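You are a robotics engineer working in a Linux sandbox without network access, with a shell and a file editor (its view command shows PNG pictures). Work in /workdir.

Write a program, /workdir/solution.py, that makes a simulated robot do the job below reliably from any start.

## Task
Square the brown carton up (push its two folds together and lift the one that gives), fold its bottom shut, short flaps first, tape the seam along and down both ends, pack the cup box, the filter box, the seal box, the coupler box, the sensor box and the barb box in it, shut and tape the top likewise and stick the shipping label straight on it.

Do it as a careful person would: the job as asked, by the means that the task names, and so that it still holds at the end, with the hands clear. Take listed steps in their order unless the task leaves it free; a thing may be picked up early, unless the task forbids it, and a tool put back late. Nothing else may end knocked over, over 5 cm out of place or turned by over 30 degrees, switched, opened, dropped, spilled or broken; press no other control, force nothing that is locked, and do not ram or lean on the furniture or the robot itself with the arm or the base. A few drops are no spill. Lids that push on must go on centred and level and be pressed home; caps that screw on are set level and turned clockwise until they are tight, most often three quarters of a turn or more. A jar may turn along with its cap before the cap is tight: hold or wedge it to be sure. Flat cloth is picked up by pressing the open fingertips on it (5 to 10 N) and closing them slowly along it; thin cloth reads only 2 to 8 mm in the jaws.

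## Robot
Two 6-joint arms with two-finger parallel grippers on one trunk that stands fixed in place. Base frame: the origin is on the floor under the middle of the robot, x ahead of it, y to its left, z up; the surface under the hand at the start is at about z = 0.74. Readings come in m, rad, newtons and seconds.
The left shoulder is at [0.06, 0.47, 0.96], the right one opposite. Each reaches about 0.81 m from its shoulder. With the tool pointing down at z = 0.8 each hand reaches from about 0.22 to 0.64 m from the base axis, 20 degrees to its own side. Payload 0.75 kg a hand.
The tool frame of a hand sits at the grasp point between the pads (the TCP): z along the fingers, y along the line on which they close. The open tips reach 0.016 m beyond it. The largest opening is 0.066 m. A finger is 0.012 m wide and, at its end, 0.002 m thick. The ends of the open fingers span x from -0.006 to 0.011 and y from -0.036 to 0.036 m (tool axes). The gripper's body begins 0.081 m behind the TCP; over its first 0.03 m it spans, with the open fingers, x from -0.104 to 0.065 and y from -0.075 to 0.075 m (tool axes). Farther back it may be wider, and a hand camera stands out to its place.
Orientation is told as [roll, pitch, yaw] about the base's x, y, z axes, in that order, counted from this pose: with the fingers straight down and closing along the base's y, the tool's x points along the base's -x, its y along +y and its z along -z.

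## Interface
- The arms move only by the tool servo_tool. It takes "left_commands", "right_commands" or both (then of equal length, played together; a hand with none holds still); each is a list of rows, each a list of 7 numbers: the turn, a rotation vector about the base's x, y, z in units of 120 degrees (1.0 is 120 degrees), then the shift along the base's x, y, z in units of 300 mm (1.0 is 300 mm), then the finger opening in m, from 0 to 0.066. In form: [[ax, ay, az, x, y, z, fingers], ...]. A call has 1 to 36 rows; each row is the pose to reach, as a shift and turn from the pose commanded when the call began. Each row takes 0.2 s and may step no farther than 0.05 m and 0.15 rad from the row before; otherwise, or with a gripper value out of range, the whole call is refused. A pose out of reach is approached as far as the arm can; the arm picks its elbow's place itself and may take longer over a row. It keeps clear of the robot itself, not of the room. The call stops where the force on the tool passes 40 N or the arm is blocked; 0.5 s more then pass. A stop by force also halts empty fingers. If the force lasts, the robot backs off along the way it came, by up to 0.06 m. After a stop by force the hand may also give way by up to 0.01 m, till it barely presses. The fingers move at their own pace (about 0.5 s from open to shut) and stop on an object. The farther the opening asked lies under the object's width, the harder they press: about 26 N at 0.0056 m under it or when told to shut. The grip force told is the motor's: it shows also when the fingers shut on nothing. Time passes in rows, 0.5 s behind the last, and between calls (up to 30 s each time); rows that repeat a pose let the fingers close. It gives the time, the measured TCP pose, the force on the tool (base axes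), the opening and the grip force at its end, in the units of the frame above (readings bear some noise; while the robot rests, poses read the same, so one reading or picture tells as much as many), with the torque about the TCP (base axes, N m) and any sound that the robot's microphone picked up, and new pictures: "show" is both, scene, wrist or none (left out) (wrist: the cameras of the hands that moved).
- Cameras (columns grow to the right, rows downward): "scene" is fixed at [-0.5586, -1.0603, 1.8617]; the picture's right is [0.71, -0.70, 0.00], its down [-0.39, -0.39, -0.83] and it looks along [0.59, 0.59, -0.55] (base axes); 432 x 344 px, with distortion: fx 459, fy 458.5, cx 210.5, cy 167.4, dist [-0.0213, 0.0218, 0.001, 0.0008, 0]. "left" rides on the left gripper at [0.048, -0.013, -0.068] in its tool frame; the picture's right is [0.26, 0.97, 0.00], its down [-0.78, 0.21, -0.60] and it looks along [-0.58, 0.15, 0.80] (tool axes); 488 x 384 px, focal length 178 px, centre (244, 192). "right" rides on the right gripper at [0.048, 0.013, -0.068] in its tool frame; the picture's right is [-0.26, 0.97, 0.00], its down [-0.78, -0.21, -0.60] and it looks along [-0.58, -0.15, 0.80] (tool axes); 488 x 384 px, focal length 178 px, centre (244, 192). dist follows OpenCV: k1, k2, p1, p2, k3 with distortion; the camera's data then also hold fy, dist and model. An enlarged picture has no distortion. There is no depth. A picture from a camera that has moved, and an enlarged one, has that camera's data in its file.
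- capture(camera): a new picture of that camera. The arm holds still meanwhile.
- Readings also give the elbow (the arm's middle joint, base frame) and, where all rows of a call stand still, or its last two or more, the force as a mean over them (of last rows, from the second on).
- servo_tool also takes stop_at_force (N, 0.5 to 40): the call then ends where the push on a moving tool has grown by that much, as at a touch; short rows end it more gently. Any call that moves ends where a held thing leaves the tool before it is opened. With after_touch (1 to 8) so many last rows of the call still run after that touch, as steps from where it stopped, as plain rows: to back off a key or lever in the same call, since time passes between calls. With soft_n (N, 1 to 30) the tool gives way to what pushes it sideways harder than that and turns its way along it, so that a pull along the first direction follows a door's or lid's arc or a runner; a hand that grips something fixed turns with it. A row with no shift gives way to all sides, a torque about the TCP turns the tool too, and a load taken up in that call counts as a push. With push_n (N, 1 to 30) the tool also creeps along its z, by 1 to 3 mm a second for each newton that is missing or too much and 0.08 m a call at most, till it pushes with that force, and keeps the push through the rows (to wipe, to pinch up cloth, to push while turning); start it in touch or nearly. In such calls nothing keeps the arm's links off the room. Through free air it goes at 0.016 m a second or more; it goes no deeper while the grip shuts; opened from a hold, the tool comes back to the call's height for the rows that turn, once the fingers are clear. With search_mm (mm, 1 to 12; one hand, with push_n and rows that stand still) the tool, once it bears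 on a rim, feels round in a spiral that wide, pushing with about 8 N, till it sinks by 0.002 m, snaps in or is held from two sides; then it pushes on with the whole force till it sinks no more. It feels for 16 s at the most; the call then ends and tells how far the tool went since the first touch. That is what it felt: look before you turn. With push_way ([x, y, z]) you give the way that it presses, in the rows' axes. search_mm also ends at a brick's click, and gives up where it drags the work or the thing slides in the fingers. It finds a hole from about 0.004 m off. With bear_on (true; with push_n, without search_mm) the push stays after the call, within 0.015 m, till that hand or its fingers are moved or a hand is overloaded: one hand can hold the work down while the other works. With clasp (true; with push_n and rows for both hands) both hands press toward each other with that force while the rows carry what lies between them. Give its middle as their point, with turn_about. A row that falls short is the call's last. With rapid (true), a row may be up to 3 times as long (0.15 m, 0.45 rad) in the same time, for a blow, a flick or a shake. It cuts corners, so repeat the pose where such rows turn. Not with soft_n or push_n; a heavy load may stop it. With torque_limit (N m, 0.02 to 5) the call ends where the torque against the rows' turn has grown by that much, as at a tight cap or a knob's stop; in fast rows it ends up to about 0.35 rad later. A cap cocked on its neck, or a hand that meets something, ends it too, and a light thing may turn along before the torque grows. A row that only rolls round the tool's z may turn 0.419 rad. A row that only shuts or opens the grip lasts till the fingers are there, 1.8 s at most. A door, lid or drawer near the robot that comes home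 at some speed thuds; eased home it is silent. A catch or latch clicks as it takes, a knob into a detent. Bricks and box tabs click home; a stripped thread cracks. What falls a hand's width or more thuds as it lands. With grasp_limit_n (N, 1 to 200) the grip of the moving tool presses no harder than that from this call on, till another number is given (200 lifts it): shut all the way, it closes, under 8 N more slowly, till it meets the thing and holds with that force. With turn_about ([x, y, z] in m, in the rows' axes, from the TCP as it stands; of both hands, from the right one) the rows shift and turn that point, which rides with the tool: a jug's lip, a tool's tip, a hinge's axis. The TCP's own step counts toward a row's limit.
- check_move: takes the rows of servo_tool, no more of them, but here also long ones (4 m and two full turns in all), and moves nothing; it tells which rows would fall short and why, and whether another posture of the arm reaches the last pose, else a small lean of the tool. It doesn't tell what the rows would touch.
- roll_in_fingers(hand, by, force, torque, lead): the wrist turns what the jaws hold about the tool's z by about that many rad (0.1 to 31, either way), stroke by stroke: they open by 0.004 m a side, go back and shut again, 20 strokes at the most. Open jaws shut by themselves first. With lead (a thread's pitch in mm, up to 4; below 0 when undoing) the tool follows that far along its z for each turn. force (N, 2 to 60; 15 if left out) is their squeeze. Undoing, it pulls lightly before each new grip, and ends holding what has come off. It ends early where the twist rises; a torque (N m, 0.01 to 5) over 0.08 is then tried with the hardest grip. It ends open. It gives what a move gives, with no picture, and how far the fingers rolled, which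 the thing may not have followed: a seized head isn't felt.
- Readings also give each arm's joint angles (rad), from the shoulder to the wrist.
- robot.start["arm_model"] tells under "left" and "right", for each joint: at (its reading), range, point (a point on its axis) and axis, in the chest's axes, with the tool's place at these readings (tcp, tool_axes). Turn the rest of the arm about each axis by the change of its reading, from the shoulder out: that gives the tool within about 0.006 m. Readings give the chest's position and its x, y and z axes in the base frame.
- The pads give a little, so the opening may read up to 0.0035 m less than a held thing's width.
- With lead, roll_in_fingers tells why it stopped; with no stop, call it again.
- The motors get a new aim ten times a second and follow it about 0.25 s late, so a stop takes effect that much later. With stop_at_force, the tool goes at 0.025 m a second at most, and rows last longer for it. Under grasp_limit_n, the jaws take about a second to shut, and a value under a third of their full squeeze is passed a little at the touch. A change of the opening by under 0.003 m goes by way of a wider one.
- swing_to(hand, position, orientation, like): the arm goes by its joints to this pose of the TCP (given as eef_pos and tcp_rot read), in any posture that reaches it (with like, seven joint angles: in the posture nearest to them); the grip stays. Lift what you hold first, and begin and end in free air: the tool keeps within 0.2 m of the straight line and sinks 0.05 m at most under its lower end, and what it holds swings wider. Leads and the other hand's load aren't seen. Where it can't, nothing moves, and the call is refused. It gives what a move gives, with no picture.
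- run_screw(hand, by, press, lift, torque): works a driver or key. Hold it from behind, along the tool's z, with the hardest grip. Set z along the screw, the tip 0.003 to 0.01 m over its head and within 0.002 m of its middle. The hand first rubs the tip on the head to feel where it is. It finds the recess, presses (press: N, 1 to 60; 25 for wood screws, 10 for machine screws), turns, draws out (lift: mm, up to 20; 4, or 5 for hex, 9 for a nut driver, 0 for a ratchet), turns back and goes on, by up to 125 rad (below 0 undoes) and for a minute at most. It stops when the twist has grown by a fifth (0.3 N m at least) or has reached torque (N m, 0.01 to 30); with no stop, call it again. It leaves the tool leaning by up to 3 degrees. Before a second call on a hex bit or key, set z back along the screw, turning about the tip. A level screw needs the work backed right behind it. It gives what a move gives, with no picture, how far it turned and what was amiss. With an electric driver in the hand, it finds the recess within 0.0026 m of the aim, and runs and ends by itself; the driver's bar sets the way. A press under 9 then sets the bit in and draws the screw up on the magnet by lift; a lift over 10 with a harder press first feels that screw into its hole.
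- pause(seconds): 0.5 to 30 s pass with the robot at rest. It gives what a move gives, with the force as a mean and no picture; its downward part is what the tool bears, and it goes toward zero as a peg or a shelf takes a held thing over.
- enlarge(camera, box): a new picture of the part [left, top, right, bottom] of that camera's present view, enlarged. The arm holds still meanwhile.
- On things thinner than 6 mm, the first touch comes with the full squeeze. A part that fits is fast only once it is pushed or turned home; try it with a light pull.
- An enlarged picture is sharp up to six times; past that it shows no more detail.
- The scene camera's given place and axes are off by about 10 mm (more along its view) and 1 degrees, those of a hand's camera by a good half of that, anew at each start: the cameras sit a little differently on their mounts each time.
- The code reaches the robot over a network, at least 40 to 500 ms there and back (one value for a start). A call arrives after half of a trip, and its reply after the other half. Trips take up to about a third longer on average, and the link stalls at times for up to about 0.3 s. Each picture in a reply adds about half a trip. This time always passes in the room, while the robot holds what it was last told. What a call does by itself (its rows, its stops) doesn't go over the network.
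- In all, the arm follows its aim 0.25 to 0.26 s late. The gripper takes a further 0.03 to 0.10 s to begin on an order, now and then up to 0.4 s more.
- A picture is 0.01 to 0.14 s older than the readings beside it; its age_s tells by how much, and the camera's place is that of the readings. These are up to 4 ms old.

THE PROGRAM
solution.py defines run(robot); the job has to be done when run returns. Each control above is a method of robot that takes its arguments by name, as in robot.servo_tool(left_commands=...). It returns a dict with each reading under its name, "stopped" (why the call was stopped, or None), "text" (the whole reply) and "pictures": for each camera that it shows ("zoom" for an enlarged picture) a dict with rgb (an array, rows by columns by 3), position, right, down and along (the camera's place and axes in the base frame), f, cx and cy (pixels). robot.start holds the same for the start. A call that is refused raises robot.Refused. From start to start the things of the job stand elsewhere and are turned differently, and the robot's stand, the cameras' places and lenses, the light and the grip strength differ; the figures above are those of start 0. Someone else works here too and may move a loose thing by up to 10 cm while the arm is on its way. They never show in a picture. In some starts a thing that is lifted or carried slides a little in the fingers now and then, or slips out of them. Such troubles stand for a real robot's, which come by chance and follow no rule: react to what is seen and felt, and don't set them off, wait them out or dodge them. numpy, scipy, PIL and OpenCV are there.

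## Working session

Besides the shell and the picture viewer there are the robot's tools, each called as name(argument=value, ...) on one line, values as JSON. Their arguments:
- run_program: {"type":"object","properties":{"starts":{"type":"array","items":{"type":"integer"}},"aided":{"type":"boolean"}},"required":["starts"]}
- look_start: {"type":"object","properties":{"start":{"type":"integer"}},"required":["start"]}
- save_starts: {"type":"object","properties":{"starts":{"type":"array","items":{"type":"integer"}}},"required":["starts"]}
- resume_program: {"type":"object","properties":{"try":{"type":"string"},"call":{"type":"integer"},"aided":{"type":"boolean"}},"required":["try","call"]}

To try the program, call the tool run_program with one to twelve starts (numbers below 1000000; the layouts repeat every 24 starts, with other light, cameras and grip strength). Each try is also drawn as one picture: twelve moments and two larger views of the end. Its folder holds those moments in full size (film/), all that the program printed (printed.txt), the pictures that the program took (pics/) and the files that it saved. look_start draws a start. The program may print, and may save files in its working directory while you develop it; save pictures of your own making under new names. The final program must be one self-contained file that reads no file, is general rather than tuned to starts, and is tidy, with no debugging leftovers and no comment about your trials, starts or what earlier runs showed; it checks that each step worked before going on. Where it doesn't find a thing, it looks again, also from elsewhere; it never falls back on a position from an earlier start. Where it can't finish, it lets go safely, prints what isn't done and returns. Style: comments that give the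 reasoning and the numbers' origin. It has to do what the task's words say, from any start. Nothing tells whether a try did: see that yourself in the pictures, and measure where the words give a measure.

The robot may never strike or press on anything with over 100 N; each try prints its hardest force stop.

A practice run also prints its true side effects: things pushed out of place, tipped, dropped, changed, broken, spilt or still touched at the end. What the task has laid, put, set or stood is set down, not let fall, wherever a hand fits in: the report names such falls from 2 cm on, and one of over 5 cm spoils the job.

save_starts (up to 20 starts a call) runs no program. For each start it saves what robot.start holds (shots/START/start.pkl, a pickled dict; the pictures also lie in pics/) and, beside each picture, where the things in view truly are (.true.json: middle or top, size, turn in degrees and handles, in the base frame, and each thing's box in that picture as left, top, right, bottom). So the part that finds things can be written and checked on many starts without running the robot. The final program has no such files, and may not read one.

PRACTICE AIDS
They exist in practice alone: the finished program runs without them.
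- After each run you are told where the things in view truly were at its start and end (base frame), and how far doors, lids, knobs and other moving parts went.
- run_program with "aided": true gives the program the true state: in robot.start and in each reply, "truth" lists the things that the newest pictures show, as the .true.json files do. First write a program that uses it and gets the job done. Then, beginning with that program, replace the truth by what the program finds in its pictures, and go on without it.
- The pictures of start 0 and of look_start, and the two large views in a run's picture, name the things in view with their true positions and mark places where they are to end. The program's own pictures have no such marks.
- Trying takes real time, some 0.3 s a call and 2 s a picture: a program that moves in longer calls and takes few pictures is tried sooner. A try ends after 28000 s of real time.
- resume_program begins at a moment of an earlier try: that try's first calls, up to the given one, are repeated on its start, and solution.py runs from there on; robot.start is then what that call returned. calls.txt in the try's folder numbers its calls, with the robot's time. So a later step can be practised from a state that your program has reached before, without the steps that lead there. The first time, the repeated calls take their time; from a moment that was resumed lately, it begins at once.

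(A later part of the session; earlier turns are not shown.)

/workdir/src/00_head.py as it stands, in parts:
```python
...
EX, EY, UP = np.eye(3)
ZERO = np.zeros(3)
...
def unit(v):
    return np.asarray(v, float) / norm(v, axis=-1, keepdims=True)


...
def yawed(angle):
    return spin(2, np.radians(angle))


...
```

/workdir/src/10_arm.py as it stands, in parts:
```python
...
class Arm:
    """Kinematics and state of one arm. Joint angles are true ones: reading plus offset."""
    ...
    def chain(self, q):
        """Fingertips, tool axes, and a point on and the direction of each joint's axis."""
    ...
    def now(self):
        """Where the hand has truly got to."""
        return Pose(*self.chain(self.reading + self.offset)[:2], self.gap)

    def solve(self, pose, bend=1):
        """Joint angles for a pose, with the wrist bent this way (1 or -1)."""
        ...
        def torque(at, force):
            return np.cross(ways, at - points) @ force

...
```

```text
truly, at the start (base frame, m): brown carton middle [0.419, 0.211, 0.742], turned -103.0 degrees; cup box middle [0.444, 0.5, 0.765], turned -43.0 degrees; brown carton inside top [0.378, 0.221, 0.823], turned -103.0 degrees; filter box middle [0.51, 0.431, 0.765], turned -50.0 degrees; seal box middle [0.501, 0.556, 0.765], turned -48.0 degrees; coupler box middle [0.568, 0.487, 0.765], turned -41.0 degrees; sensor box middle [0.559, 0.612, 0.765], turned -42.0 degrees; barb box middle [0.625, 0.543, 0.765], turned -49.0 degrees; shipping label middle [0.427, -0.411, 0.815], turned -104.0 degrees; brown carton back bottom flap middle [0.296, 0.076, 0.751], turned to 0.0 degrees (shut 90.0, open 0.0); brown carton back wall middle [0.382, 0.055, 0.751], turned to 178.0 degrees (shut 90.0, open 0.0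); brown carton back top flap middle [0.469, 0.035, 0.751], turned to 0.0 degrees (shut 90.0, open 0.0); brown carton front bottom flap middle [0.332, 0.231, 0.742], turned to 0.0 degrees (shut 90.0, open 0.0); brown carton left bottom flap middle [0.343, 0.26, 0.748], turned to 0.0 degrees (shut 90.0, open 0.0); parts board middle [0.529, 0.516, 0.744], turned -46.0 degrees; brown carton left wall middle [0.426, 0.24, 0.748], turned to 2.0 degrees (shut 90.0, open 0.0)
truly, at the end (base frame, m): cup box middle [0.444, 0.5, 0.765], turned -43.0 degrees; brown carton inside top [0.378, 0.221, 0.823], turned -103.0 degrees; filter box middle [0.51, 0.431, 0.765], turned -50.0 degrees; seal box middle [0.501, 0.556, 0.765], turned -48.0 degrees; coupler box middle [0.568, 0.487, 0.765], turned -41.0 degrees; sensor box middle [0.559, 0.612, 0.765], turned -42.0 degrees; barb box middle [0.625, 0.543, 0.765], turned -49.0 degrees; shipping label middle [0.427, -0.411, 0.815], turned -104.0 degrees; parts board middle [0.529, 0.516, 0.744], turned -46.0 degrees; label feeder middle [0.453, -0.417, 0.777], turned -104.0 degrees; red tape gun middle [0.413, -0.22, 0.769], turned -16.0 degrees; brown carton left wall middle [0.426, 0.24, 0.748], turned to 2.0 degrees (shut 90.0, open 0.0); brown carton left bottom flap middle [0.343, 0.26, 0.748], turned to 0.0 degrees (shut 90.0, open 0.0); brown carton left top flap middle [0.508, 0.221, 0.748], turned to 0.0 degrees (shut 90.0, open 0.0); brown carton front bottom flap middle [0.332, 0.231, 0.742], turned to 0.0 degrees (shut 90.0, open 0.0)
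truly, parts that move: brown carton back bottom flap turns from 90 (shut) to 0 (open) degrees: 0 at the start, 0 to 0 on the way, 0 at the end; brown carton back wall turns from 90 (shut) to 0 (open) degrees: 178 at the start, 178 to 178 on the way, 178 at the end; brown carton back top flap turns from 90 (shut) to 0 (open) degrees: 0 at the start, 0 to 0 on the way, 0 at the end; brown carton front bottom flap turns from 90 (shut) to 0 (open) degrees: 0 at the start, 0 to 0 on the way, 0 at the end; brown carton left bottom flap turns from 90 (shut) to 0 (open) degrees: 0 at the start, 0 to 0 on the way, 0 at the end; brown carton left wall turns from 90 (shut) to 0 (open) degrees: 2 at the start, 2 to 2 on the way, 2 at the end; brown carton left top flap turns from 90 (shut) to 0 (open) degrees: 0 at the start, 0 to 0 on the way, 0 at the end; brown carton front top flap turns from 90 (shut) to 0 (open) degrees: 0 at the start, 0 to 0 on the way, 0 at the end

start 12: the program ran to its end; ended at 107 s after 58 calls; force stops 0; side effects: none; picture: runs/044_start12/film.png
truly, at the start (base frame, m): brown carton middle [0.384, 0.071, 0.742], turned -89.0 degrees; cup box middle [0.457, 0.41, 0.765], turned -65.0 degrees; brown carton inside top [0.342, 0.07, 0.823], turned -89.0 degrees; filter box middle [0.493, 0.321, 0.765], turned -72.0 degrees; seal box middle [0.531, 0.44, 0.765], turned -70.0 degrees; coupler box middle [0.567, 0.351, 0.765], turned -63.0 degrees; sensor box middle [0.606, 0.47, 0.765], turned -64.0 degrees; barb box middle [0.641, 0.381, 0.765], turned -71.0 degrees; shipping label middle [0.415, -0.519, 0.815], turned -106.0 degrees; brown carton front bottom flap middle [0.295, 0.069, 0.742], turned to 0.0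 degrees (shut 90.0, open 0.0); brown carton left bottom flap middle [0.299, 0.1, 0.748], turned to 0.0 degrees (shut 90.0, open 0.0); brown carton back bottom flap middle [0.297, -0.091, 0.751], turned to 0.0 degrees (shut 90.0, open 0.0); brown carton left wall middle [0.384, 0.101, 0.748], turned to 2.0 degrees (shut 90.0, open 0.0); brown carton right bottom flap middle [0.302, -0.121, 0.745], turned to -0.0 degrees (shut 90.0, open 0.0); brown carton back wall middle [0.386, -0.089, 0.751], turned to 178.0 degrees (shut 90.0, open 0.0); brown carton right wall middle [0.387, -0.12, 0.745], turned to 2.0 degrees (shut 90.0, open 0.0)
truly, at the end (base frame, m): cup box middle [0.457, 0.41, 0.765], turned -65.0 degrees; brown carton inside top [0.342, 0.07, 0.823], turned -89.0 degrees; filter box middle [0.493, 0.321, 0.765], turned -72.0 degrees; seal box middle [0.531, 0.44, 0.765], turned -70.0 degrees; coupler box middle [0.567, 0.351, 0.765], turned -63.0 degrees; sensor box middle [0.606, 0.47, 0.765], turned -64.0 degrees; barb box middle [0.641, 0.381, 0.765], turned -71.0 degrees; shipping label middle [0.415, -0.519, 0.815], turned -106.0 degrees; parts board middle [0.542, 0.393, 0.744], turned -68.0 degrees; label feeder middle [0.44, -0.526, 0.777], turned -106.0 degrees; red tape gun middle [0.435, -0.327, 0.769], turned 2.0 degrees; brown carton left top flap middle [0.469, 0.102, 0.748], turned to 0.0 degrees (shut 90.0, open 0.0); brown carton left wall middle [0.384, 0.101, 0.748], turned to 2.0 degrees (shut 90.0, open 0.0); brown carton left bottom flap middle [0.299, 0.1, 0.748], turned to 0.0 degrees (shut 90.0, open 0.0); brown carton front bottom flap middle [0.295, 0.069, 0.742], turned to 0.0 degrees (shut 90.0, open 0.0); brown carton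 right bottom flap middle [0.302, -0.121, 0.745], turned to -0.0 degrees (shut 90.0, open 0.0)
truly, parts that move: brown carton front bottom flap turns from 90 (shut) to 0 (open) degrees: 0 at the start, 0 to 0 on the way, 0 at the end; brown carton left bottom flap turns from 90 (shut) to 0 (open) degrees: 0 at the start, 0 to 0 on the way, 0 at the end; brown carton back bottom flap turns from 90 (shut) to 0 (open) degrees: 0 at the start, 0 to 0 on the way, 0 at the end; brown carton left wall turns from 90 (shut) to 0 (open) degrees: 2 at the start, 2 to 2 on the way, 2 at the end; brown carton right bottom flap turns from 90 (shut) to 0 (open) degrees: -0 at the start, -0 to -0 on the way, -0 at the end; brown carton back wall turns from 90 (shut) to 0 (open) degrees: 178 at the start, 178 to 178 on the way, 178 at the end; brown carton right wall turns from 90 (shut) to 0 (open) degrees: 2 at the start, 2 to 2 on the way, 2 at the end; brown carton left top flap turns from 90 (shut) to 0 (open) degrees: 0 at the start, 0 to 0 on the way, 0 at the end

start 15: the program ran to its end; ended at 109 s after 58 calls; force stops 0; side effects: none; picture: runs/044_start15/film.png
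truly, at the start (base frame, m): brown carton middle [0.464, 0.037, 0.742], turned -85.0 degrees; cup box middle [0.561, 0.446, 0.765], turned 156.0 degrees; brown carton inside top [0.422, 0.033, 0.823], turned -85.0 degrees; filter box middle [0.475, 0.49, 0.765], turned 149.0 degrees; seal box middle [0.525, 0.375, 0.765], turned 151.0 degrees; coupler box middle [0.439, 0.418, 0.765], turned 158.0 degrees; sensor box middle [0.489, 0.303, 0.765], turned 157.0 degrees; barb box middle [0.403, 0.346, 0.765], turned 150.0 degrees; shipping label middle [0.572, -0.512, 0.815], turned -84.0 degrees; brown carton left bottom flap middle [0.377, 0.06, 0.748], turned to 0.0 degrees (shut 90.0, open 0.0); brown carton front bottom flap middle [0.376, 0.029, 0.742], turned to 0.0 degrees (shut 90.0, open 0.0); parts board middle [0.486, 0.404, 0.744], turned 153.0 degrees; brown carton back bottom flap middle [0.39, -0.13, 0.751], turned to 0.0 degrees (shut 90.0, open 0.0); brown carton left wall middle [0.462, 0.067, 0.748], turned to 2.0 degrees (shut 90.0, open 0.0); brown carton back wall middle [0.478, -0.122, 0.751], turned to 178.0 degrees (shut 90.0, open 0.0); brown carton left top flap middle [0.546, 0.074, 0.748], turned to 0.0 degrees (shut 90.0, open 0.0)
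truly, at the end (base frame, m): brown carton middle [0.464, 0.037, 0.742], turned -85.0 degrees; cup box middle [0.561, 0.446, 0.765], turned 156.0 degrees; brown carton inside top [0.422, 0.033, 0.823], turned -85.0 degrees; filter box middle [0.475, 0.49, 0.765], turned 149.0 degrees; seal box middle [0.525, 0.375, 0.765], turned 151.0 degrees; coupler box middle [0.439, 0.418, 0.765], turned 158.0 degrees; sensor box middle [0.489, 0.303, 0.765], turned 157.0 degrees; barb box middle [0.403, 0.346, 0.765], turned 150.0 degrees; shipping label middle [0.572, -0.512, 0.815], turned -84.0 degrees; parts board middle [0.486, 0.404, 0.744], turned 153.0 degrees; label feeder middle [0.598, -0.51, 0.777], turned -84.0 degrees; red tape gun middle [0.528, -0.341, 0.769], turned -1.0 degrees; brown carton left top flap middle [0.546, 0.074, 0.748], turned to 0.0 degrees (shut 90.0, open 0.0); brown carton left wall middle [0.462, 0.067, 0.748], turned to 2.0 degrees (shut 90.0, open 0.0); brown carton left bottom flap middle [0.377, 0.06, 0.748], turned to 0.0 degrees (shut 90.0, open 0.0); brown carton front top flap middle [0.553, 0.045, 0.742], turned to 0.0 degrees (shut 90.0, open 0.0)
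truly, parts that move: brown carton left bottom flap turns from 90 (shut) to 0 (open) degrees: 0 at the start, 0 to 0 on the way, 0 at the end; brown carton front bottom flap turns from 90 (shut) to 0 (open) degrees: 0 at the start, 0 to 0 on the way, 0 at the end; brown carton back bottom flap turns from 90 (shut) to 0 (open) degrees: 0 at the start, 0 to 0 on the way, 0 at the end; brown carton left wall turns from 90 (shut) to 0 (open) degrees: 2 at the start, 2 to 2 on the way, 2 at the end; brown carton back wall turns from 90 (shut) to 0 (open) degrees: 178 at the start, 178 to 178 on the way, 178 at the end; brown carton left top flap turns from 90 (shut) to 0 (open) degrees: 0 at the start, 0 to 0 on the way, 0 at the end; brown carton back top flap turns from 90 (shut) to 0 (open) degrees: 0 at the start, 0 to 0 on the way, 0 at the end; brown carton right top flap turns from 90 (shut) to 0 (open) degrees: -0 at the start, -0 to -0 on the way, -0 at the end

start 8: the program ran to its end; ended at 115 s after 58 calls; force stops 0; side effects: none; picture: runs/044_start8/film.png
truly, at the start (base frame, m): brown carton middle [0.408, 0.163, 0.742], turned -92.0 degrees; cup box middle [0.467, 0.557, 0.765], turned -133.0 degrees; brown carton inside top [0.366, 0.165, 0.823], turned -92.0 degrees; filter box middle [0.398, 0.491, 0.765], turned -140.0 degrees; seal box middle [0.522, 0.499, 0.765], turned -138.0 degrees; coupler box middle [0.453, 0.433, 0.765], turned -131.0 degrees; sensor box middle [0.577, 0.441, 0.765], turned -132.0 degrees; barb box middle [0.508, 0.375, 0.765], turned -139.0 degrees; shipping label middle [0.432, -0.377, 0.815], turned -62.0 degrees; brown carton back bottom flap middle [0.314, 0.006, 0.751], turned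 to 0.0 degrees (shut 90.0, open 0.0); brown carton back wall middle [0.403, 0.004, 0.751], turned to 178.0 degrees (shut 90.0, open 0.0); brown carton front bottom flap middle [0.32, 0.166, 0.742], turned to 0.0 degrees (shut 90.0, open 0.0); brown carton left bottom flap middle [0.325, 0.196, 0.748], turned to 0.0 degrees (shut 90.0, open 0.0); brown carton left wall middle [0.409, 0.193, 0.748], turned to 2.0 degrees (shut 90.0, open 0.0); brown carton back top flap middle [0.492, 0.001, 0.751], turned to 0.0 degrees (shut 90.0, open 0.0); parts board middle [0.482, 0.472, 0.744], turned -136.0 degrees
truly, at the end (base frame, m): brown carton middle [0.408, 0.163, 0.742], turned -92.0 degrees; cup box middle [0.467, 0.557, 0.765], turned -133.0 degrees; filter box middle [0.398, 0.491, 0.765], turned -140.0 degrees; seal box middle [0.522, 0.499, 0.765], turned -138.0 degrees; coupler box middle [0.453, 0.433, 0.765], turned -131.0 degrees; sensor box middle [0.577, 0.441, 0.765], turned -132.0 degrees; barb box middle [0.508, 0.375, 0.765], turned -139.0 degrees; shipping label middle [0.432, -0.377, 0.815], turned -62.0 degrees; parts board middle [0.482, 0.472, 0.744], turned -136.0 degrees; label feeder middle [0.455, -0.365, 0.777], turned -62.0 degrees; red tape gun middle [0.446, -0.174, 0.769], turned 2.0 degrees; brown carton left top flap middle [0.494, 0.191, 0.748], turned to 0.0 degrees (shut 90.0, open 0.0); brown carton left wall middle [0.409, 0.193, 0.748], turned to 2.0 degrees (shut 90.0, open 0.0); brown carton left bottom flap middle [0.325, 0.196, 0.748], turned to 0.0 degrees (shut 90.0, open 0.0); brown carton front top flap middle [0.497, 0.16, 0.742], turned to 0.0 degrees (shut 90.0, open 0.0); brown carton front bottom flap middle [0.32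, 0.166, 0.742], turned to 0.0 degrees (shut 90.0, open 0.0)
truly, parts that move: brown carton back bottom flap turns from 90 (shut) to 0 (open) degrees: 0 at the start, 0 to 0 on the way, 0 at the end; brown carton back wall turns from 90 (shut) to 0 (open) degrees: 178 at the start, 178 to 178 on the way, 178 at the end; brown carton front bottom flap turns from 90 (shut) to 0 (open) degrees: 0 at the start, 0 to 0 on the way, 0 at the end; brown carton left bottom flap turns from 90 (shut) to 0 (open) degrees: 0 at the start, 0 to 0 on the way, 0 at the end; brown carton left wall turns from 90 (shut) to 0 (open) degrees: 2 at the start, 2 to 2 on the way, 2 at the end; brown carton back top flap turns from 90 (shut) to 0 (open) degrees: 0 at the start, 0 to 0 on the way, 0 at the end; brown carton left top flap turns from 90 (shut) to 0 (open) degrees: 0 at the start, 0 to 0 on the way, 0 at the end; brown carton front top flap turns from 90 (shut) to 0 (open) degrees: 0 at the start, 0 to 0 on the way, 0 at the end

start 7: the program ran to its end; ended at 115 s after 58 calls; force stops 0; side effects: none; picture: runs/044_start7/film.png
truly, at the start (base frame, m): cup box middle [0.495, 0.463, 0.765], turned -90.0 degrees; brown carton inside top [0.438, 0.127, 0.823], turned -93.0 degrees; filter box middle [0.49, 0.367, 0.765], turned -97.0 degrees; seal box middle [0.575, 0.458, 0.765], turned -95.0 degrees; coupler box middle [0.57, 0.363, 0.765], turned -88.0 degrees; sensor box middle [0.655, 0.454, 0.765], turned -89.0 degrees; barb box middle [0.65, 0.358, 0.765], turned -96.0 degrees; shipping label middle [0.428, -0.396, 0.815], turned -88.0 degrees; brown carton back bottom flap middle [0.384, -0.03, 0.751], turned to 0.0 degrees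 (shut 90.0, open 0.0); brown carton right bottom flap middle [0.386, -0.06, 0.745], turned to -0.0 degrees (shut 90.0, open 0.0); brown carton front bottom flap middle [0.391, 0.13, 0.742], turned to 0.0 degrees (shut 90.0, open 0.0); brown carton left bottom flap middle [0.397, 0.159, 0.748], turned to 0.0 degrees (shut 90.0, open 0.0); brown carton back wall middle [0.473, -0.034, 0.751], turned to 178.0 degrees (shut 90.0, open 0.0); parts board middle [0.564, 0.411, 0.744], turned -93.0 degrees; brown carton right wall middle [0.471, -0.065, 0.745], turned to 2.0 degrees (shut 90.0, open 0.0); brown carton left wall middle [0.481, 0.155, 0.748], turned to 2.0 degrees (shut 90.0, open 0.0)
truly, at the end (base frame, m): cup box middle [0.495, 0.463, 0.765], turned -90.0 degrees; filter box middle [0.49, 0.367, 0.765], turned -97.0 degrees; seal box middle [0.575, 0.458, 0.765], turned -95.0 degrees; coupler box middle [0.57, 0.363, 0.765], turned -88.0 degrees; sensor box middle [0.655, 0.454, 0.765], turned -89.0 degrees; barb box middle [0.65, 0.358, 0.765], turned -96.0 degrees; shipping label middle [0.428, -0.396, 0.815], turned -88.0 degrees; parts board middle [0.564, 0.411, 0.744], turned -93.0 degrees; label feeder middle [0.453, -0.395, 0.777], turned -88.0 degrees; red tape gun middle [0.462, -0.221, 0.769], turned -5.0 degrees; brown carton left wall middle [0.481, 0.155, 0.748], turned to 2.0 degrees (shut 90.0, open 0.0); brown carton left top flap middle [0.566, 0.152, 0.748], turned to 0.0 degrees (shut 90.0, open 0.0); brown carton front top flap middle [0.569, 0.121, 0.742], turned to 0.0 degrees (shut 90.0, open 0.0); brown carton right bottom flap middle [0.386, -0.06, 0.745], turned to -0.0 degrees (shut 90.0, open 0.0); brown carton right wall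 middle [0.471, -0.065, 0.745], turned to 2.0 degrees (shut 90.0, open 0.0); brown carton back bottom flap middle [0.384, -0.03, 0.751], turned to 0.0 degrees (shut 90.0, open 0.0)
truly, parts that move: brown carton back bottom flap turns from 90 (shut) to 0 (open) degrees: 0 at the start, 0 to 0 on the way, 0 at the end; brown carton right bottom flap turns from 90 (shut) to 0 (open) degrees: -0 at the start, -0 to -0 on the way, -0 at the end; brown carton front bottom flap turns from 90 (shut) to 0 (open) degrees: 0 at the start, 0 to 0 on the way, 0 at the end; brown carton left bottom flap turns from 90 (shut) to 0 (open) degrees: 0 at the start, 0 to 0 on the way, 0 at the end; brown carton back wall turns from 90 (shut) to 0 (open) degrees: 178 at the start, 178 to 178 on the way, 178 at the end; brown carton right wall turns from 90 (shut) to 0 (open) degrees: 2 at the start, 2 to 2 on the way, 2 at the end; brown carton left wall turns from 90 (shut) to 0 (open) degrees: 2 at the start, 2 to 2 on the way, 2 at the end; brown carton left top flap turns from 90 (shut) to 0 (open) degrees: 0 at the start, 0 to 0 on the way, 0 at the end
```

```bash
cd /workdir; grep -h -v '^cal' runs/044*/out.txt | sort | uniq -c
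```

```text
      1 brown carton right [ 0.627  0.168  1.459 -0.     1.178  0.655] [ 0.001  0.007 -0.016  0.003  0.012 -0.002]
      1 brown carton right [ 0.864  0.405  1.11  -0.     1.29   0.892] [ 0.005  0.007 -0.014 -0.003  0.007  0.007]
      1 brown carton right [0.847 0.368 1.169 0.    1.269 0.875] [ 0.005  0.009 -0.021 -0.003  0.01   0.006]
      1 brown carton right [1.002 0.505 0.948 0.    1.352 1.027] [ 0.002 -0.006  0.014  0.003 -0.008 -0.002]
      1 red tape gun right [ 0.555 -0.025  1.935  0.     0.894  0.581] [ 0.     0.006 -0.012  0.003  0.008  0.002]
      1 seal box left [ 0.06  -0.252  2.481 -0.     0.576  0.064] [-0.008  0.004 -0.004  0.007 -0.004 -0.013]
      1 t 105.8
      1 t 107.1
      1 t 107.8
      1 t 108.0
      1 t 108.2
      1 t 114.0
      1 t 114.3
      1 t 114.6
      1 t 116.6
      1 t 117.9
      1 t 131.9
```

```bash
cd /workdir; cat > src/20_calib.py <<'E'
# ---------------------------------------------------------------- cameras

# Corners of a finger, in tool axes from its tip's inner face, with a small margin.
FINGER = np.array([[-.008, -.002, .002], [.012, -.002, .002], [-.008, .005, .002], [.012, .005, .002],
                   [-.024, -.002, -.1], [.02, -.002, -.08], [-.024, .055, -.1], [.02, .05, -.075]])

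# Postures that spread every joint over its range while the poster and the table stay in sight.
# They suit both arms, which mirror each other, and keep each hand high on its own side.
CALIBRATION = np.array([
    [.8, .2, 1.1, 0, 1.8, .8], [-.3, .3, 2, 1.5, 1.2, .4], [.7, .4, 1.4, 2.7, -.4, -1.4],
    [.6, .4, 1.7, 2.8, .3, .2], [.7, .6, .9, 2.5, -1.4, 1], [1, -.1, 2.1, 1.7, -.4, 1.2],
    [.6, .4, 1.8, -.4, -.3, 2.5], [-.3, .2, 2, -1.8, -1.1, 1.7], [.4, .4, 1.5, -2, -.9, 1.4],
    [.7, 0, 2, -.5, .2, 1.5], [1.1, -.1, 2.2, -1.7, 1, .3], [.9, .2, 2.1, -1.7, .9, -.8],
    [.2, .3, 1.6, -2, -.9, -2.4], [1.1, 0, 1.7, 2.5, -1.1, -2.7], [.3, -.1, 1.6, -.1, 1.4, .3]])
# What is to be expected of the six joint offsets (rad) and the camera's shift (m) and turn (rad).
DOUBT = np.array([.035, .012, .012, .045, .045, .045] + [.004] * 3 + [.005] * 3)


class View:
    """A picture from a hand's camera."""

    def __init__(self, arm, picture):
        self.arm, self.reading, self.rgb = arm, arm.reading, picture['rgb']
        self.f, self.centre = picture['f'], np.array([picture['cx'], picture['cy']]) - 0.5
        p, R = arm.chain(self.reading)[:2]
        self.seat = R.T @ (picture['position'] - p)
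        self.seat_axes = R.T @ np.column_stack([picture[way] for way in ('right', 'down', 'along')])
        self.locate()
        p, R = arm.now()[:2]
        self.clear = np.ones(self.rgb.shape[:2], np.uint8)  # where the fingers hide nothing
        for side in (1, -1):
            corners = self.project(p + (FINGER + [0, arm.gap / 2, 0]) * [1, side, 1] @ R.T)
            cv2.fillConvexPoly(self.clear, cv2.convexHull(corners.astype(np.int32)), 0)

    def locate(self):
        arm = self.arm
        p, R = arm.chain(self.reading + arm.offset)[:2]
        self.origin = p + R @ (self.seat + arm.mount[:3])
        self.axes = R @ Rotation.from_rotvec(arm.mount[3:]).as_matrix() @ self.seat_axes

    def project(self, points):
        seen = (points - self.origin) @ self.axes
        return self.centre + self.f * seen[..., :2] / np.maximum(seen[..., 2:], 0.004)


def features(view):
    """Rays (in camera axes) to the distinct spots of a picture, and their RootSIFT descriptors."""
    grey = cv2.cvtColor(view.rgb, cv2.COLOR_RGB2GRAY)
    grey = cv2.convertScaleAbs(grey, alpha=220 / np.percentile(grey, 98))
    spots, looks = cv2.SIFT_create(800, contrastThreshold=0.025).detectAndCompute(
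        grey, cv2.erode(view.clear, np.ones((15, 15))))
    if len(spots) < 2:
        return np.tile(UP, (2, 1)), np.zeros((2, 128))
    # SIFT doubles the picture, which shifts its spots by a quarter of a pixel.
    across = (np.array([spot.pt for spot in spots]) - 0.25 - view.centre) / view.f
    return unit(np.c_[across, np.ones(len(spots))]), np.sqrt(looks / looks.sum(1, keepdims=True))


def calibrate(arms, views):
    """Sets the joint offsets and camera mounts so that all rays to one and the same spot meet.

    The shoulders' known places and the links' lengths give the frame and the scale.
    Returns the largest doubt (rad) that is left in a joint offset.
    """
    found = [features(view) for view in views]
    matches = []
    for i, (rays, looks) in enumerate(found):
        for j, (other_rays, other_looks) in enumerate(found[:i]):
            distance = 1 - looks @ other_looks.T
            best = distance.argmin(1)
            nearest, second = np.partition(distance, 1, axis=1)[:, :2].T
            good = (nearest < 0.6 * second) & (distance.argmin(0)[best] == np.arange(len(best)))
            matches += [(i, j, rays[k], other_rays[best[k]]) for k in np.flatnonzero(good)]
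    if len(matches) < 200:
        return np.inf
    i, j, rays, other_rays = map(np.array, zip(*matches))

    def misses(x):
        for arm, values in zip(arms, x.reshape(2, 12) * DOUBT):
            arm.offset, arm.mount = values[:6], values[6:]
        for view in views:
            view.locate()
        origins, turns = np.array([v.origin for v in views]), np.array([v.axes for v in views])
        a, b = np.einsum('nij,nj->ni', turns[i], rays), np.einsum('nij,nj->ni', turns[j], other_rays)
        base = origins[i] - origins[j]
        across_a, across_b = np.cross(base, a), np.cross(base, b)
        return views[0].f * (across_a * b).sum(1) / np.sqrt((across_a ** 2 + across_b ** 2).sum(1))

    x = np.zeros(24)
    for tolerance in np.geomspace(12, 0.5, 16):  # in pixels; false matches drop out as it narrows
        miss = misses(x)
        slope = np.column_stack([misses(x + nudge) - miss for nudge in 1e-3 * np.eye(24)]) / 1e-3
        step = np.zeros(24)
        for _ in range(4):
            weight = 1 / (tolerance * (1 + ((miss + slope @ step) / tolerance) ** 2)) ** 2
            normal = slope.T * weight @ slope + np.eye(24)
            step = -np.linalg.solve(normal, slope.T * weight @ miss + x)
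        x += step
    misses(x)
    return (np.sqrt(np.diag(np.linalg.inv(normal))).reshape(2, 12) * DOUBT)[:, :5].max()


E
cat > tools/load.py <<'E'
import glob,pickle,sys,time,os
exec(''.join(open(f).read() for f in sorted(glob.glob('/workdir/src/*.py'))))
np.set_printoptions(precision=2,suppress=True,linewidth=200)
def load(run,cal=True):
    log,T,start=pickle.load(open(run+'/data.pkl','rb')); arms={h:Arm(h) for h in ('left','right')}; V=[]
    if cal:
        for a,(o,m) in zip(arms.values(),pickle.load(open(run+'/cal.pkl','rb'))): a.offset,a.mount=o,m
    for d in log:
        a=arms[d['h']]; a.reading=d['q']; a.gap=d['gap']; v=View(a,d); v.tag=d['tag']; V.append(v)
    return list(arms.values()),V,T
RUNS=sorted(glob.glob('/workdir/runs/04[34]_*'))
def sheet(ims,cols,w=None,name='/tmp/m.png'):
    if w: ims=[cv2.resize(i,(w,int(w*i.shape[0]/i.shape[1])),interpolation=cv2.INTER_AREA) for i in ims]
    ims=ims+[0*ims[0]]*(-len(ims)%cols)
    cv2.imwrite(name,np.vstack([np.hstack(ims[i:i+cols]) for i in range(0,len(ims),cols)])[...,::-1])
E
cat > tools/tcal.py <<'E'
exec(open('/workdir/tools/load.py').read())
for run in RUNS:
    arms,V,T=load(run,False); t=time.time(); d=calibrate(arms,[v for v in V if v.tag=='cal'])
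    print(run[-8:],'%.1fs %.3f'%(time.time()-t,np.degrees(d)),*[x for a in arms for x in (np.degrees(a.offset),(a.mount[:3]*1e3).round(1),np.degrees(a.mount[3:]))])
    pickle.dump([(a.offset,a.mount) for a in arms],open(run+'/cal.pkl','wb'))
ims=[]
for run in RUNS[:4]:
    arms,V,T=load(run)
    for v in V[-4:]:
        im=v.rgb.copy(); cv2.drawContours(im,cv2.findContours(1-v.clear,0,1)[0],-1,(0,255,255),1)
        for n,t in T.items():
            if n.endswith((' box','label','board')):
                P=np.array(t['centre'])+np.array([[1,1,1],[1,-1,1],[-1,-1,1],[-1,1,1]])*t['size']/2@yawed(t['yaw']).T
                cv2.polylines(im,[(v.project(P)*16).astype(np.int32)],True,(255,0,255),1,cv2.LINE_AA,4)
        ims.append(im)
sheet(ims,4)
E
python3 tools/tcal.py
```

```text
_start20 4.2s 0.032 [ 1.6   0.53 -0.6  -1.79 -1.69 -1.98] [ 0.2 -1.5 -1.8] [0.27 0.3  0.09] [-2.26 -0.32  0.79  3.17  2.25  3.18] [ 5.   3.9 -5.4] [ 0.16 -0.24  0.09]
_start11 3.8s 0.030 [-0.8   0.1  -0.64  2.24  0.44  1.03] [2.2 4.6 1.1] [-0.38 -0.06 -0.05] [-1.21 -0.32  0.3   2.99 -0.33  2.32] [-2.1 -0.1  2.3] [0.19 0.41 0.07]
_start12 3.8s 0.030 [ 0.08  0.15 -0.23 -2.26  1.18  0.1 ] [ 4.1 -0.8 -8.9] [-0.35  0.14  0.01] [ 0.96 -0.08  0.2  -0.84 -2.65  1.74] [-2.6  1.8 -3.3] [ 0.37  0.18 -0.04]
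_start13 3.7s 0.032 [-0.98 -0.09  0.01  1.45  0.51  2.57] [-3.9 -0.9  0.9] [-0.12 -0.11 -0.03] [-0.06 -0.28  0.34  1.2  -1.85 -0.55] [1.5 1.7 4.4] [0.27 0.08 0.02]
_start15 4.7s 0.025 [-0.15 -0.08 -0.27 -0.01  1.95 -4.66] [  0.3 -10.3  -1.3] [-0.77  0.58  0.11] [ 0.38  0.02 -0.12 -0.85  0.46 -1.07] [-3.2  5.3 -6.1] [-0.37  0.19 -0.04]
_start19 4.6s 0.027 [-1.3   0.05  0.28  2.09  0.22 -0.34] [-1.9 -5.4  6.8] [-0.25  0.07  0.04] [ 1.65  0.08  0.44 -3.18 -3.24  0.59] [-4.4 -2.6 -1.8] [-0.22 -0.24  0.03]
4_start2 3.9s 0.037 [ 0.42 -0.    0.42 -1.89  0.42 -1.69] [-7.9  1.5 11.1] [-0.66  0.37  0.04] [-0.37  0.16 -0.07  1.67  0.1  -0.88] [  5.3  -2.3 -13.2] [-0.02  0.08 -0.  ]
_start21 3.7s 0.030 [ 0.36 -0.14  0.42 -0.49 -0.39  2.71] [-3.9  0.7  8.3] [-0.3   0.85 -0.04] [-0.92  0.   -0.03  1.97  1.66 -1.35] [-1.5  0.1 -1.4] [-0.19  0.59  0.04]
_start23 2.9s 0.038 [ 0.79  0.51 -0.13 -0.48 -0.44 -1.27] [ 1.1  1.7 -0.8] [-0.3   0.04  0.01] [-0.99  0.25  0.44  0.87  1.83 -1.17] [  9.8   2.3 -12.8] [-0.2  -0.31 -0.  ]
4_start5 3.0s 0.041 [ 0.58 -0.04  0.16 -1.07 -1.48  1.7 ] [ 5.3 -3.3  2.3] [ 0.04 -0.06 -0.02] [-0.87 -0.11  0.4   1.7  -0.65 -1.07] [-2.  -0.3 -0.5] [ 0.54  0.27 -0.01]
4_start7 3.3s 0.029 [-0.88 -0.15  0.26  0.18 -0.18 -0.48] [-1.9 -1.1 -6.6] [-0.34  0.17  0.02] [-1.12 -0.11 -0.48  5.   -1.71 -4.17] [-3.3  4.   6.4] [ 0.31  0.4  -0.08]
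4_start8 3.9s 0.029 [ 0.73 -0.   -0.07 -0.27 -1.93 -0.81] [ -3.8  -0.4 -10. ] [-0.07 -0.34  0.03] [-0.74  0.04 -0.15  0.3   1.65  2.72] [-1.1  0.1 -1.2] [ 0.34  0.21 -0.03]
```

View /tmp/m.png

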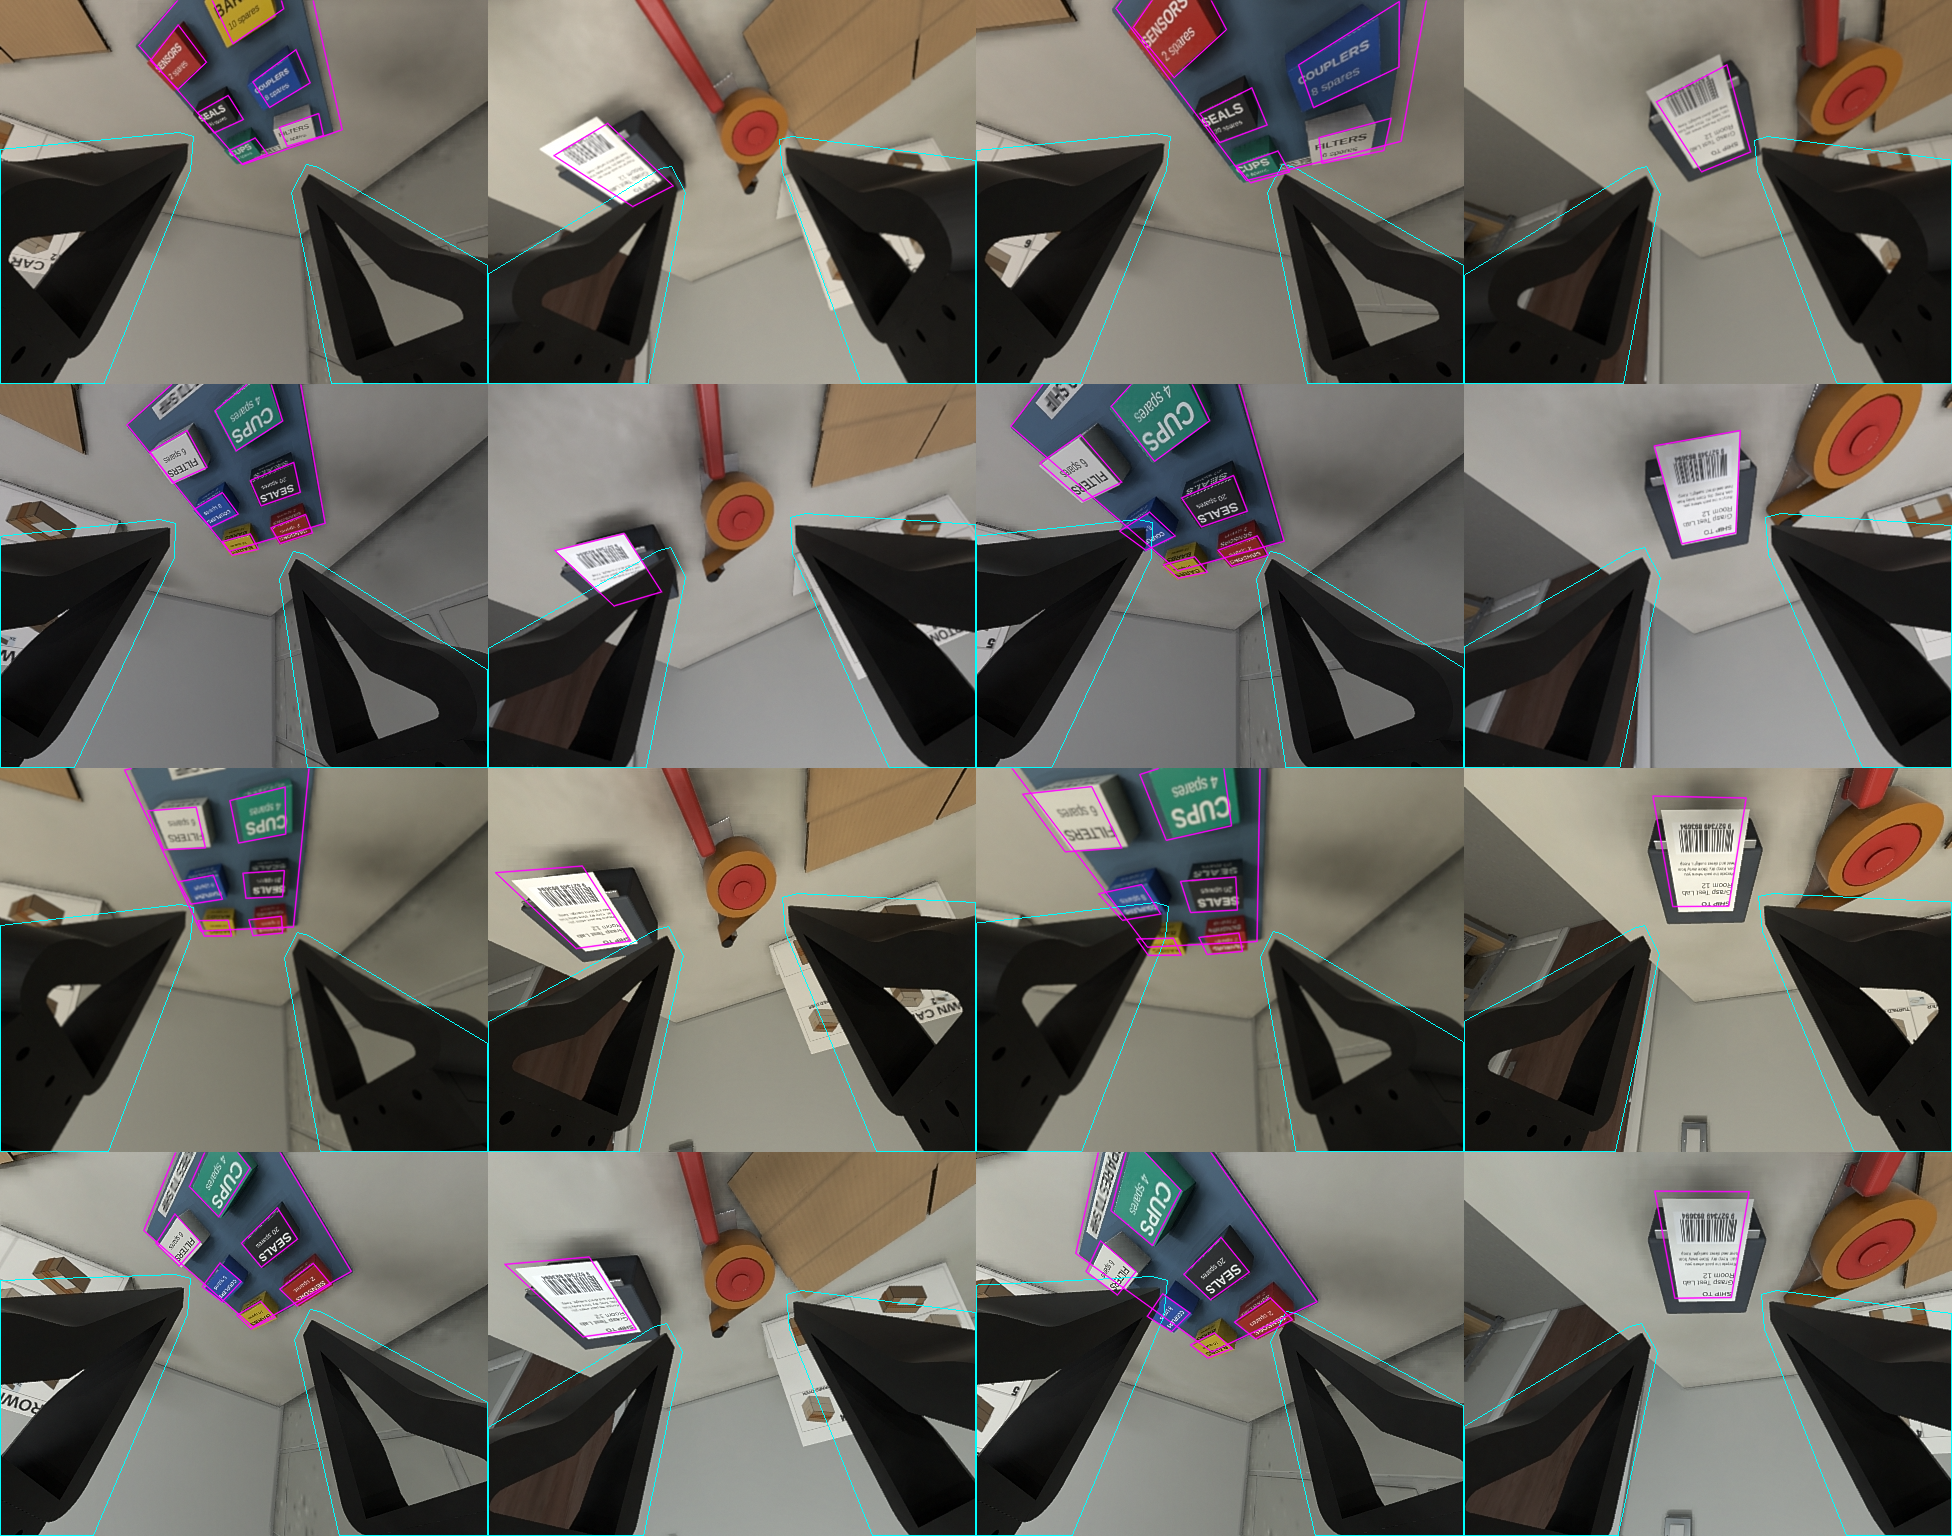

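```bash
cd /workdir; cat > tools/tcal2.py <<'E'
exec(open('/workdir/tools/load.py').read())
from scipy.optimize import least_squares, minimize
from scipy.ndimage import map_coordinates
def grav(a,q):
    p,R,points,ways=a.chain(q); shoulder,_,elbow,wrist=points[:4]; torque=lambda at,f:np.cross(ways,at-points)@f
    return (torque(shoulder + 0.68 * (elbow - shoulder), -7.75 * UP) * [1, 1, 0, 0, 0, 0]+ torque(elbow + 0.6 * (wrist - elbow), -7.16 * UP) * [1, 1, 1, 0, 0, 0]+ torque(wrist + R @ [-0.005, 0, 0.09], -6.87 * UP))
for run in [RUNS[0],RUNS[2],RUNS[4]]:
    arms,V,T=load(run); views=[v for v in V if v.tag=='cal']
    # shift of the truth as each hand sees it
    for a in arms:
        S=[]
        for n,t in T.items():
            if n.endswith((' box','label','board')):
                P=np.array(t['centre'])+np.array([[1,1,1],[1,-1,1],[-1,-1,1],[-1,1,1]])*t['size']/2@yawed(t['yaw']).T
                S+=[P[k]+(P[k-1]-P[k])*u for k in range(4) for u in np.linspace(.1,.9,8)]
        S=np.array(S); x=np.zeros(3)
        for sg in (5,2.5,1):
            W=[]
            for v in V:
                if v.arm is a:
                    g=cv2.GaussianBlur(v.rgb.astype(np.float32),(0,0),.8); W.append((v,cv2.GaussianBlur((cv2.Sobel(g,-1,1,0)**2+cv2.Sobel(g,-1,0,1)**2).sum(2)**.5*v.clear,(0,0),sg)))
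            x=minimize(lambda x:-sum(map_coordinates(g,v.project(S+x*1e-3).T[::-1],order=1).sum() for v,g in W),x,method='Nelder-Mead',options=dict(initial_simplex=x+np.r_[[ZERO],2*np.eye(3)],xatol=.05,fatol=10)).x
        print(run[-8:],a.name,'truth shift mm',x)
    found=[features(v) for v in views]; matches=[]
    for i,(rays,looks) in enumerate(found):
        for j,(orr,ol) in enumerate(found[:i]):
            d=1-looks@ol.T; best=d.argmin(1); n1,n2=np.partition(d,1,axis=1)[:,:2].T
            matches+=[(i,j,rays[k],orr[best[k]]) for k in np.flatnonzero((n1<.6*n2)&(d.argmin(0)[best]==np.arange(len(best))))]
    i,j,ra,rb=map(np.array,zip(*matches)); hand=np.array([arms.index(v.arm) for v in views]); G=[grav(v.arm,v.reading) for v in views]
    x0=np.concatenate([np.r_[a.offset,a.mount] for a in arms])
    def res(x,mode):
        e=x[24:]; O=[];A=[]
        for v,h,g in zip(views,hand,G):
            y=x[12*h:12*h+12]; q=v.reading+y[:6]+{'flex':g,'play':np.tanh(g/.02)}.get(mode,0)*e[6*h:6*h+6]
            p,R,P,W=v.arm.chain(q)
            if mode=='link': p=p+e[2*h]*unit(P[2]-P[1])+e[2*h+1]*unit(P[3]-P[2])
            if mode=='base' and h: M=Rotation.from_rotvec([e[3],e[4],0]).as_matrix(); p=P[0]+M@(p-P[0])+e[:3]; R=M@R
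            O.append(p+R@(v.seat+y[6:9])); A.append(R@Rotation.from_rotvec(y[9:]).as_matrix()@v.seat_axes)
        O=np.array(O);A=np.array(A)
        def lens(r,h):
            if mode!='lens': return r
            u=r[:,:2]/r[:,2:]; return unit(np.c_[u*(1+e[2*h]+e[2*h+1]*(u**2).sum(1))[:,None]+np.c_[e[4+2*h],e[5+2*h]],np.ones(len(u))])
        a=np.einsum('nij,nj->ni',A[i],lens(ra,hand[i])); b=np.einsum('nij,nj->ni',A[j],lens(rb,hand[j])); base=O[i]-O[j]; aa=np.cross(base,a); ab=np.cross(base,b)
        return np.r_[178.5*(aa*b).sum(1)/np.sqrt((aa**2+ab**2).sum(1))/.4,x[:24]/np.tile(DOUBT,2),e/.05]
    r=res(np.r_[x0,np.zeros(12)],'')[:len(i)]; k=abs(r)<6; print('matches',len(i),k.sum(),'med px',np.median(abs(r[k]))*.4); i,j,ra,rb=i[k],j[k],ra[k],rb[k]
    for mode in ('','flex','play','link','base','lens'):
        s=least_squares(res,np.r_[x0,np.zeros(12)],args=(mode,),loss='cauchy',x_scale=.01,max_nfev=25); print('  ',mode,'%.1f'%s.cost,(s.x[24:]*1e3).round(1))
E
python3 tools/tcal2.py
```

```text
_start20 left truth shift mm [ 6.7 -6.9 -0.7]
_start20 right truth shift mm [12.89 -7.54 -3.56]
matches 17472 12547 med px 0.23715233913193165
    4510.0 [0. 0. 0. 0. 0. 0. 0. 0. 0. 0. 0. 0.]
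   flex 4377.3 [  0.   -0.   -0.8   2.8   2.2  -9.1   0.   -0.3  -2.9  -1.2   2.3 100.8]
   play 4438.5 [ 0.   8.  -8.9 -0.2  0.2 -1.   0.  -5.6 12.6 -1.3  0.8  2.3]
   link 4464.5 [-1.9  1.1  1.3  3.1  0.   0.   0.   0.   0.   0.   0.   0. ]
   base 4441.9 [26.6 -1.7 -2.3 10.8 -1.   0.   0.   0.   0.   0.   0.   0. ]
   lens 4500.9 [-1.1  1.   0.6  0.5  0.4 -0.7 -0.3  2.9  0.   0.   0.   0. ]
_start12 left truth shift mm [-3.16  6.56  0.43]
_start12 right truth shift mm [-2.27  7.46  0.41]
matches 14208 11465 med px 0.19815436987343538
    3185.7 [0. 0. 0. 0. 0. 0. 0. 0. 0. 0. 0. 0.]
   flex 2921.5 [ 0.  -0.3 -0.4  3.3  1.4  1.6 -0.   0.2 -0.5 -8.1 -0.8 -2.9]
   play 2971.2 [ 0.   1.  -4.5  1.   0.3  0.4  0.  -5.   6.8 -3.3 -0.7 -0.9]
   link 3039.3 [-1.7  1.3  4.2  0.3  0.   0.   0.   0.   0.   0.   0.   0. ]
   base 2798.7 [ -5.3   2.1   3.    4.9 -13.2   0.    0.    0.    0.    0.    0.    0. ]
   lens 3042.0 [-5.  -2.2  6.5  2.3 -1.7 -4.8 -5.7  2.5  0.   0.   0.   0. ]
_start15 left truth shift mm [-2.9   1.7   1.57]
_start15 right truth shift mm [-1.85  1.88  3.06]
matches 19858 16080 med px 0.16222202863092652
    3232.5 [0. 0. 0. 0. 0. 0. 0. 0. 0. 0. 0. 0.]
   flex 2950.1 [ 0.  -0.1 -0.4  5.4  2.3 36.9  0.   0.  -0.4 -3.6 -0.7 -4.4]
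   play 2955.0 [-0.  -1.4 -4.2  1.9  1.1  0.8 -0.   0.2 -0.7 -1.4 -0.3 -0.1]
   link 3053.5 [-3.7  0.2  3.3  1.2  0.   0.   0.   0.   0.   0.   0.   0. ]
   base 2934.8 [ -3.8   2.7   1.2  -1.9 -11.3   0.    0.    0.    0.    0.    0.    0. ]
   lens 3117.6 [-5.7 -1.1  5.   1.8 -2.2 -4.  -1.7  3.   0.   0.   0.   0. ]
```

```bash
cd /workdir; cat > tools/tcol.py <<'E'
exec(open('/workdir/tools/load.py').read())
A={}
for run in RUNS:
    arms,V,T=load(run)
    g=np.stack(np.meshgrid(np.linspace(-1,1,7),np.linspace(-1,1,7),[0]),-1).reshape(-1,3)
    def patch(n,off,size): t=T[n]; return np.array(t['centre'])+(off+g*size)@yawed(t['yaw']).T
    P={n:patch(n,[0,0,.018],[.018,.012,0]) for n in T if n.endswith(' box')}
    P.update(carton=patch('brown carton',[.08,0,.008],[.15,.1,0]),hub=patch('red tape gun',[.0355,.006,.028],[.02,.02,0]),handle=patch('red tape gun',[-.0935,-.0165,.015],[.04,.004,0]),label=patch('shipping label',ZERO,[.03,.045,0]),board=patch('parts board',[0,0,.004],[.008,.09,0]),table=patch('red tape gun',[.2,0,-.029],[.02,.05,0]))
    for a in arms:
        ref=[];W=[v for v in V if v.arm is a]
        for v in W:
            px=v.rgb[v.clear>0][::7].astype(float); px=px[(px.min(1)>.7*px.max(1))&(px.max(1)>80)]; ref.append(np.median(px,0))
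        ref=np.array(ref); R=np.median(ref,0); cs=[]
        for v,r in zip(W,ref):
            for n,p in P.items():
                uv=v.project(p).round().astype(int)
                if (uv>0).all() and (uv<[487,383]).all() and v.clear[uv[:,1],uv[:,0]].all() and unit(v.origin-p[24])[2]>.6:
                    c=np.median(v.rgb[uv[:,1],uv[:,0]],0)+1; A.setdefault(n,[]).append(c/R)
                    if n=='carton': cs.append(c)
        if run in RUNS[:4]: print(run[-4:],a.name,R,'ref sd',ref.mean(1).std().round(),'carton',np.array(cs)[:,0],np.log(np.array(cs)[:,0]/np.array(cs)[:,2]).std().round(3))
for n,c in A.items():
    c=np.array(c); s=c.sum(1); F=np.c_[(c[:,0]-c[:,1])/s,(c[:,1]-c[:,2])/s,s/3]; print('%12s'%n,len(c),*np.percentile(F,[3,50,97],axis=0).T)
E
python3 tools/tcol.py
```

```text
Traceback (most recent call last):
  File "/workdir/tools/tcol.py", line 20, in <module>
    if run in RUNS[:4]: print(run[-4:],a.name,R,'ref sd',ref.mean(1).std().round(),'carton',np.array(cs)[:,0],np.log(np.array(cs)[:,0]/np.array(cs)[:,2]).std().round(3))
                                                                                            ~~~~~~~~~~~~^^^^^
IndexError: too many indices for array: array is 1-dimensional, but 2 were indexed
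```

```bash
cd /workdir; sed -i 's/\[.15,.1,0\]/[.06,.04,0]/' tools/tcol.py; python3 tools/tcol.py
```

```text
rt20 left [149.5 143.5 133. ] ref sd 9.0 carton [129. 130. 144. 142.] 0.003
rt20 right [151.  146.  132.5] ref sd 7.0 carton [118. 144. 134.] 0.007
rt11 left [143.  142.5 142. ] ref sd 13.0 carton [132. 141. 140. 142.] 0.003
rt11 right [148. 147. 144.] ref sd 7.0 carton [117. 125. 132. 104.] 0.008
rt12 left [140.  136.  120.5] ref sd 9.0 carton [135. 154. 131.] 0.005
rt12 right [155.  151.  134.5] ref sd 11.0 carton [135. 137. 146. 139.] 0.006
rt13 left [146.5 147.  137.5] ref sd 10.0 carton [142. 136. 146. 141.] 0.007
rt13 right [151.  153.  145.5] ref sd 9.0 carton [127. 137. 122. 138. 127. 139.] 0.008
 coupler box 69 [-0.13 -0.1  -0.07] [-0.29 -0.26 -0.2 ] [0.56 0.64 0.75]
  sensor box 77 [0.21 0.33 0.43] [0.   0.02 0.03] [0.49 0.59 0.71]
    barb box 75 [0.05 0.06 0.06] [0.25 0.27 0.29] [0.73 0.84 0.96]
      carton 94 [0.06 0.07 0.08] [0.08 0.08 0.09] [0.61 0.75 0.83]
         hub 85 [0.21 0.38 0.42] [-0.01  0.01  0.02] [0.52 0.6  0.76]
     cup box 55 [-0.28 -0.22 -0.13] [0.02 0.04 0.05] [0.55 0.64 0.8 ]
  filter box 52 [-0.01 -0.    0.  ] [-0.01 -0.    0.  ] [1.   1.25 1.46]
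    seal box 63 [-0.04 -0.01  0.01] [-0.04 -0.02 -0.  ] [0.27 0.36 0.57]
      handle 40 [0.19 0.3  0.36] [-0.01 -0.    0.01] [0.54 0.7  0.89]
       table 105 [0.   0.   0.01] [-0.    0.    0.01] [0.95 1.07 1.19]
       board 42 [-0.09 -0.08 -0.07] [-0.1  -0.09 -0.08] [0.47 0.53 0.6 ]
       label 28 [-0.02 -0.   -0.  ] [-0.02 -0.02 -0.01] [1.24 1.47 1.7 ]
```

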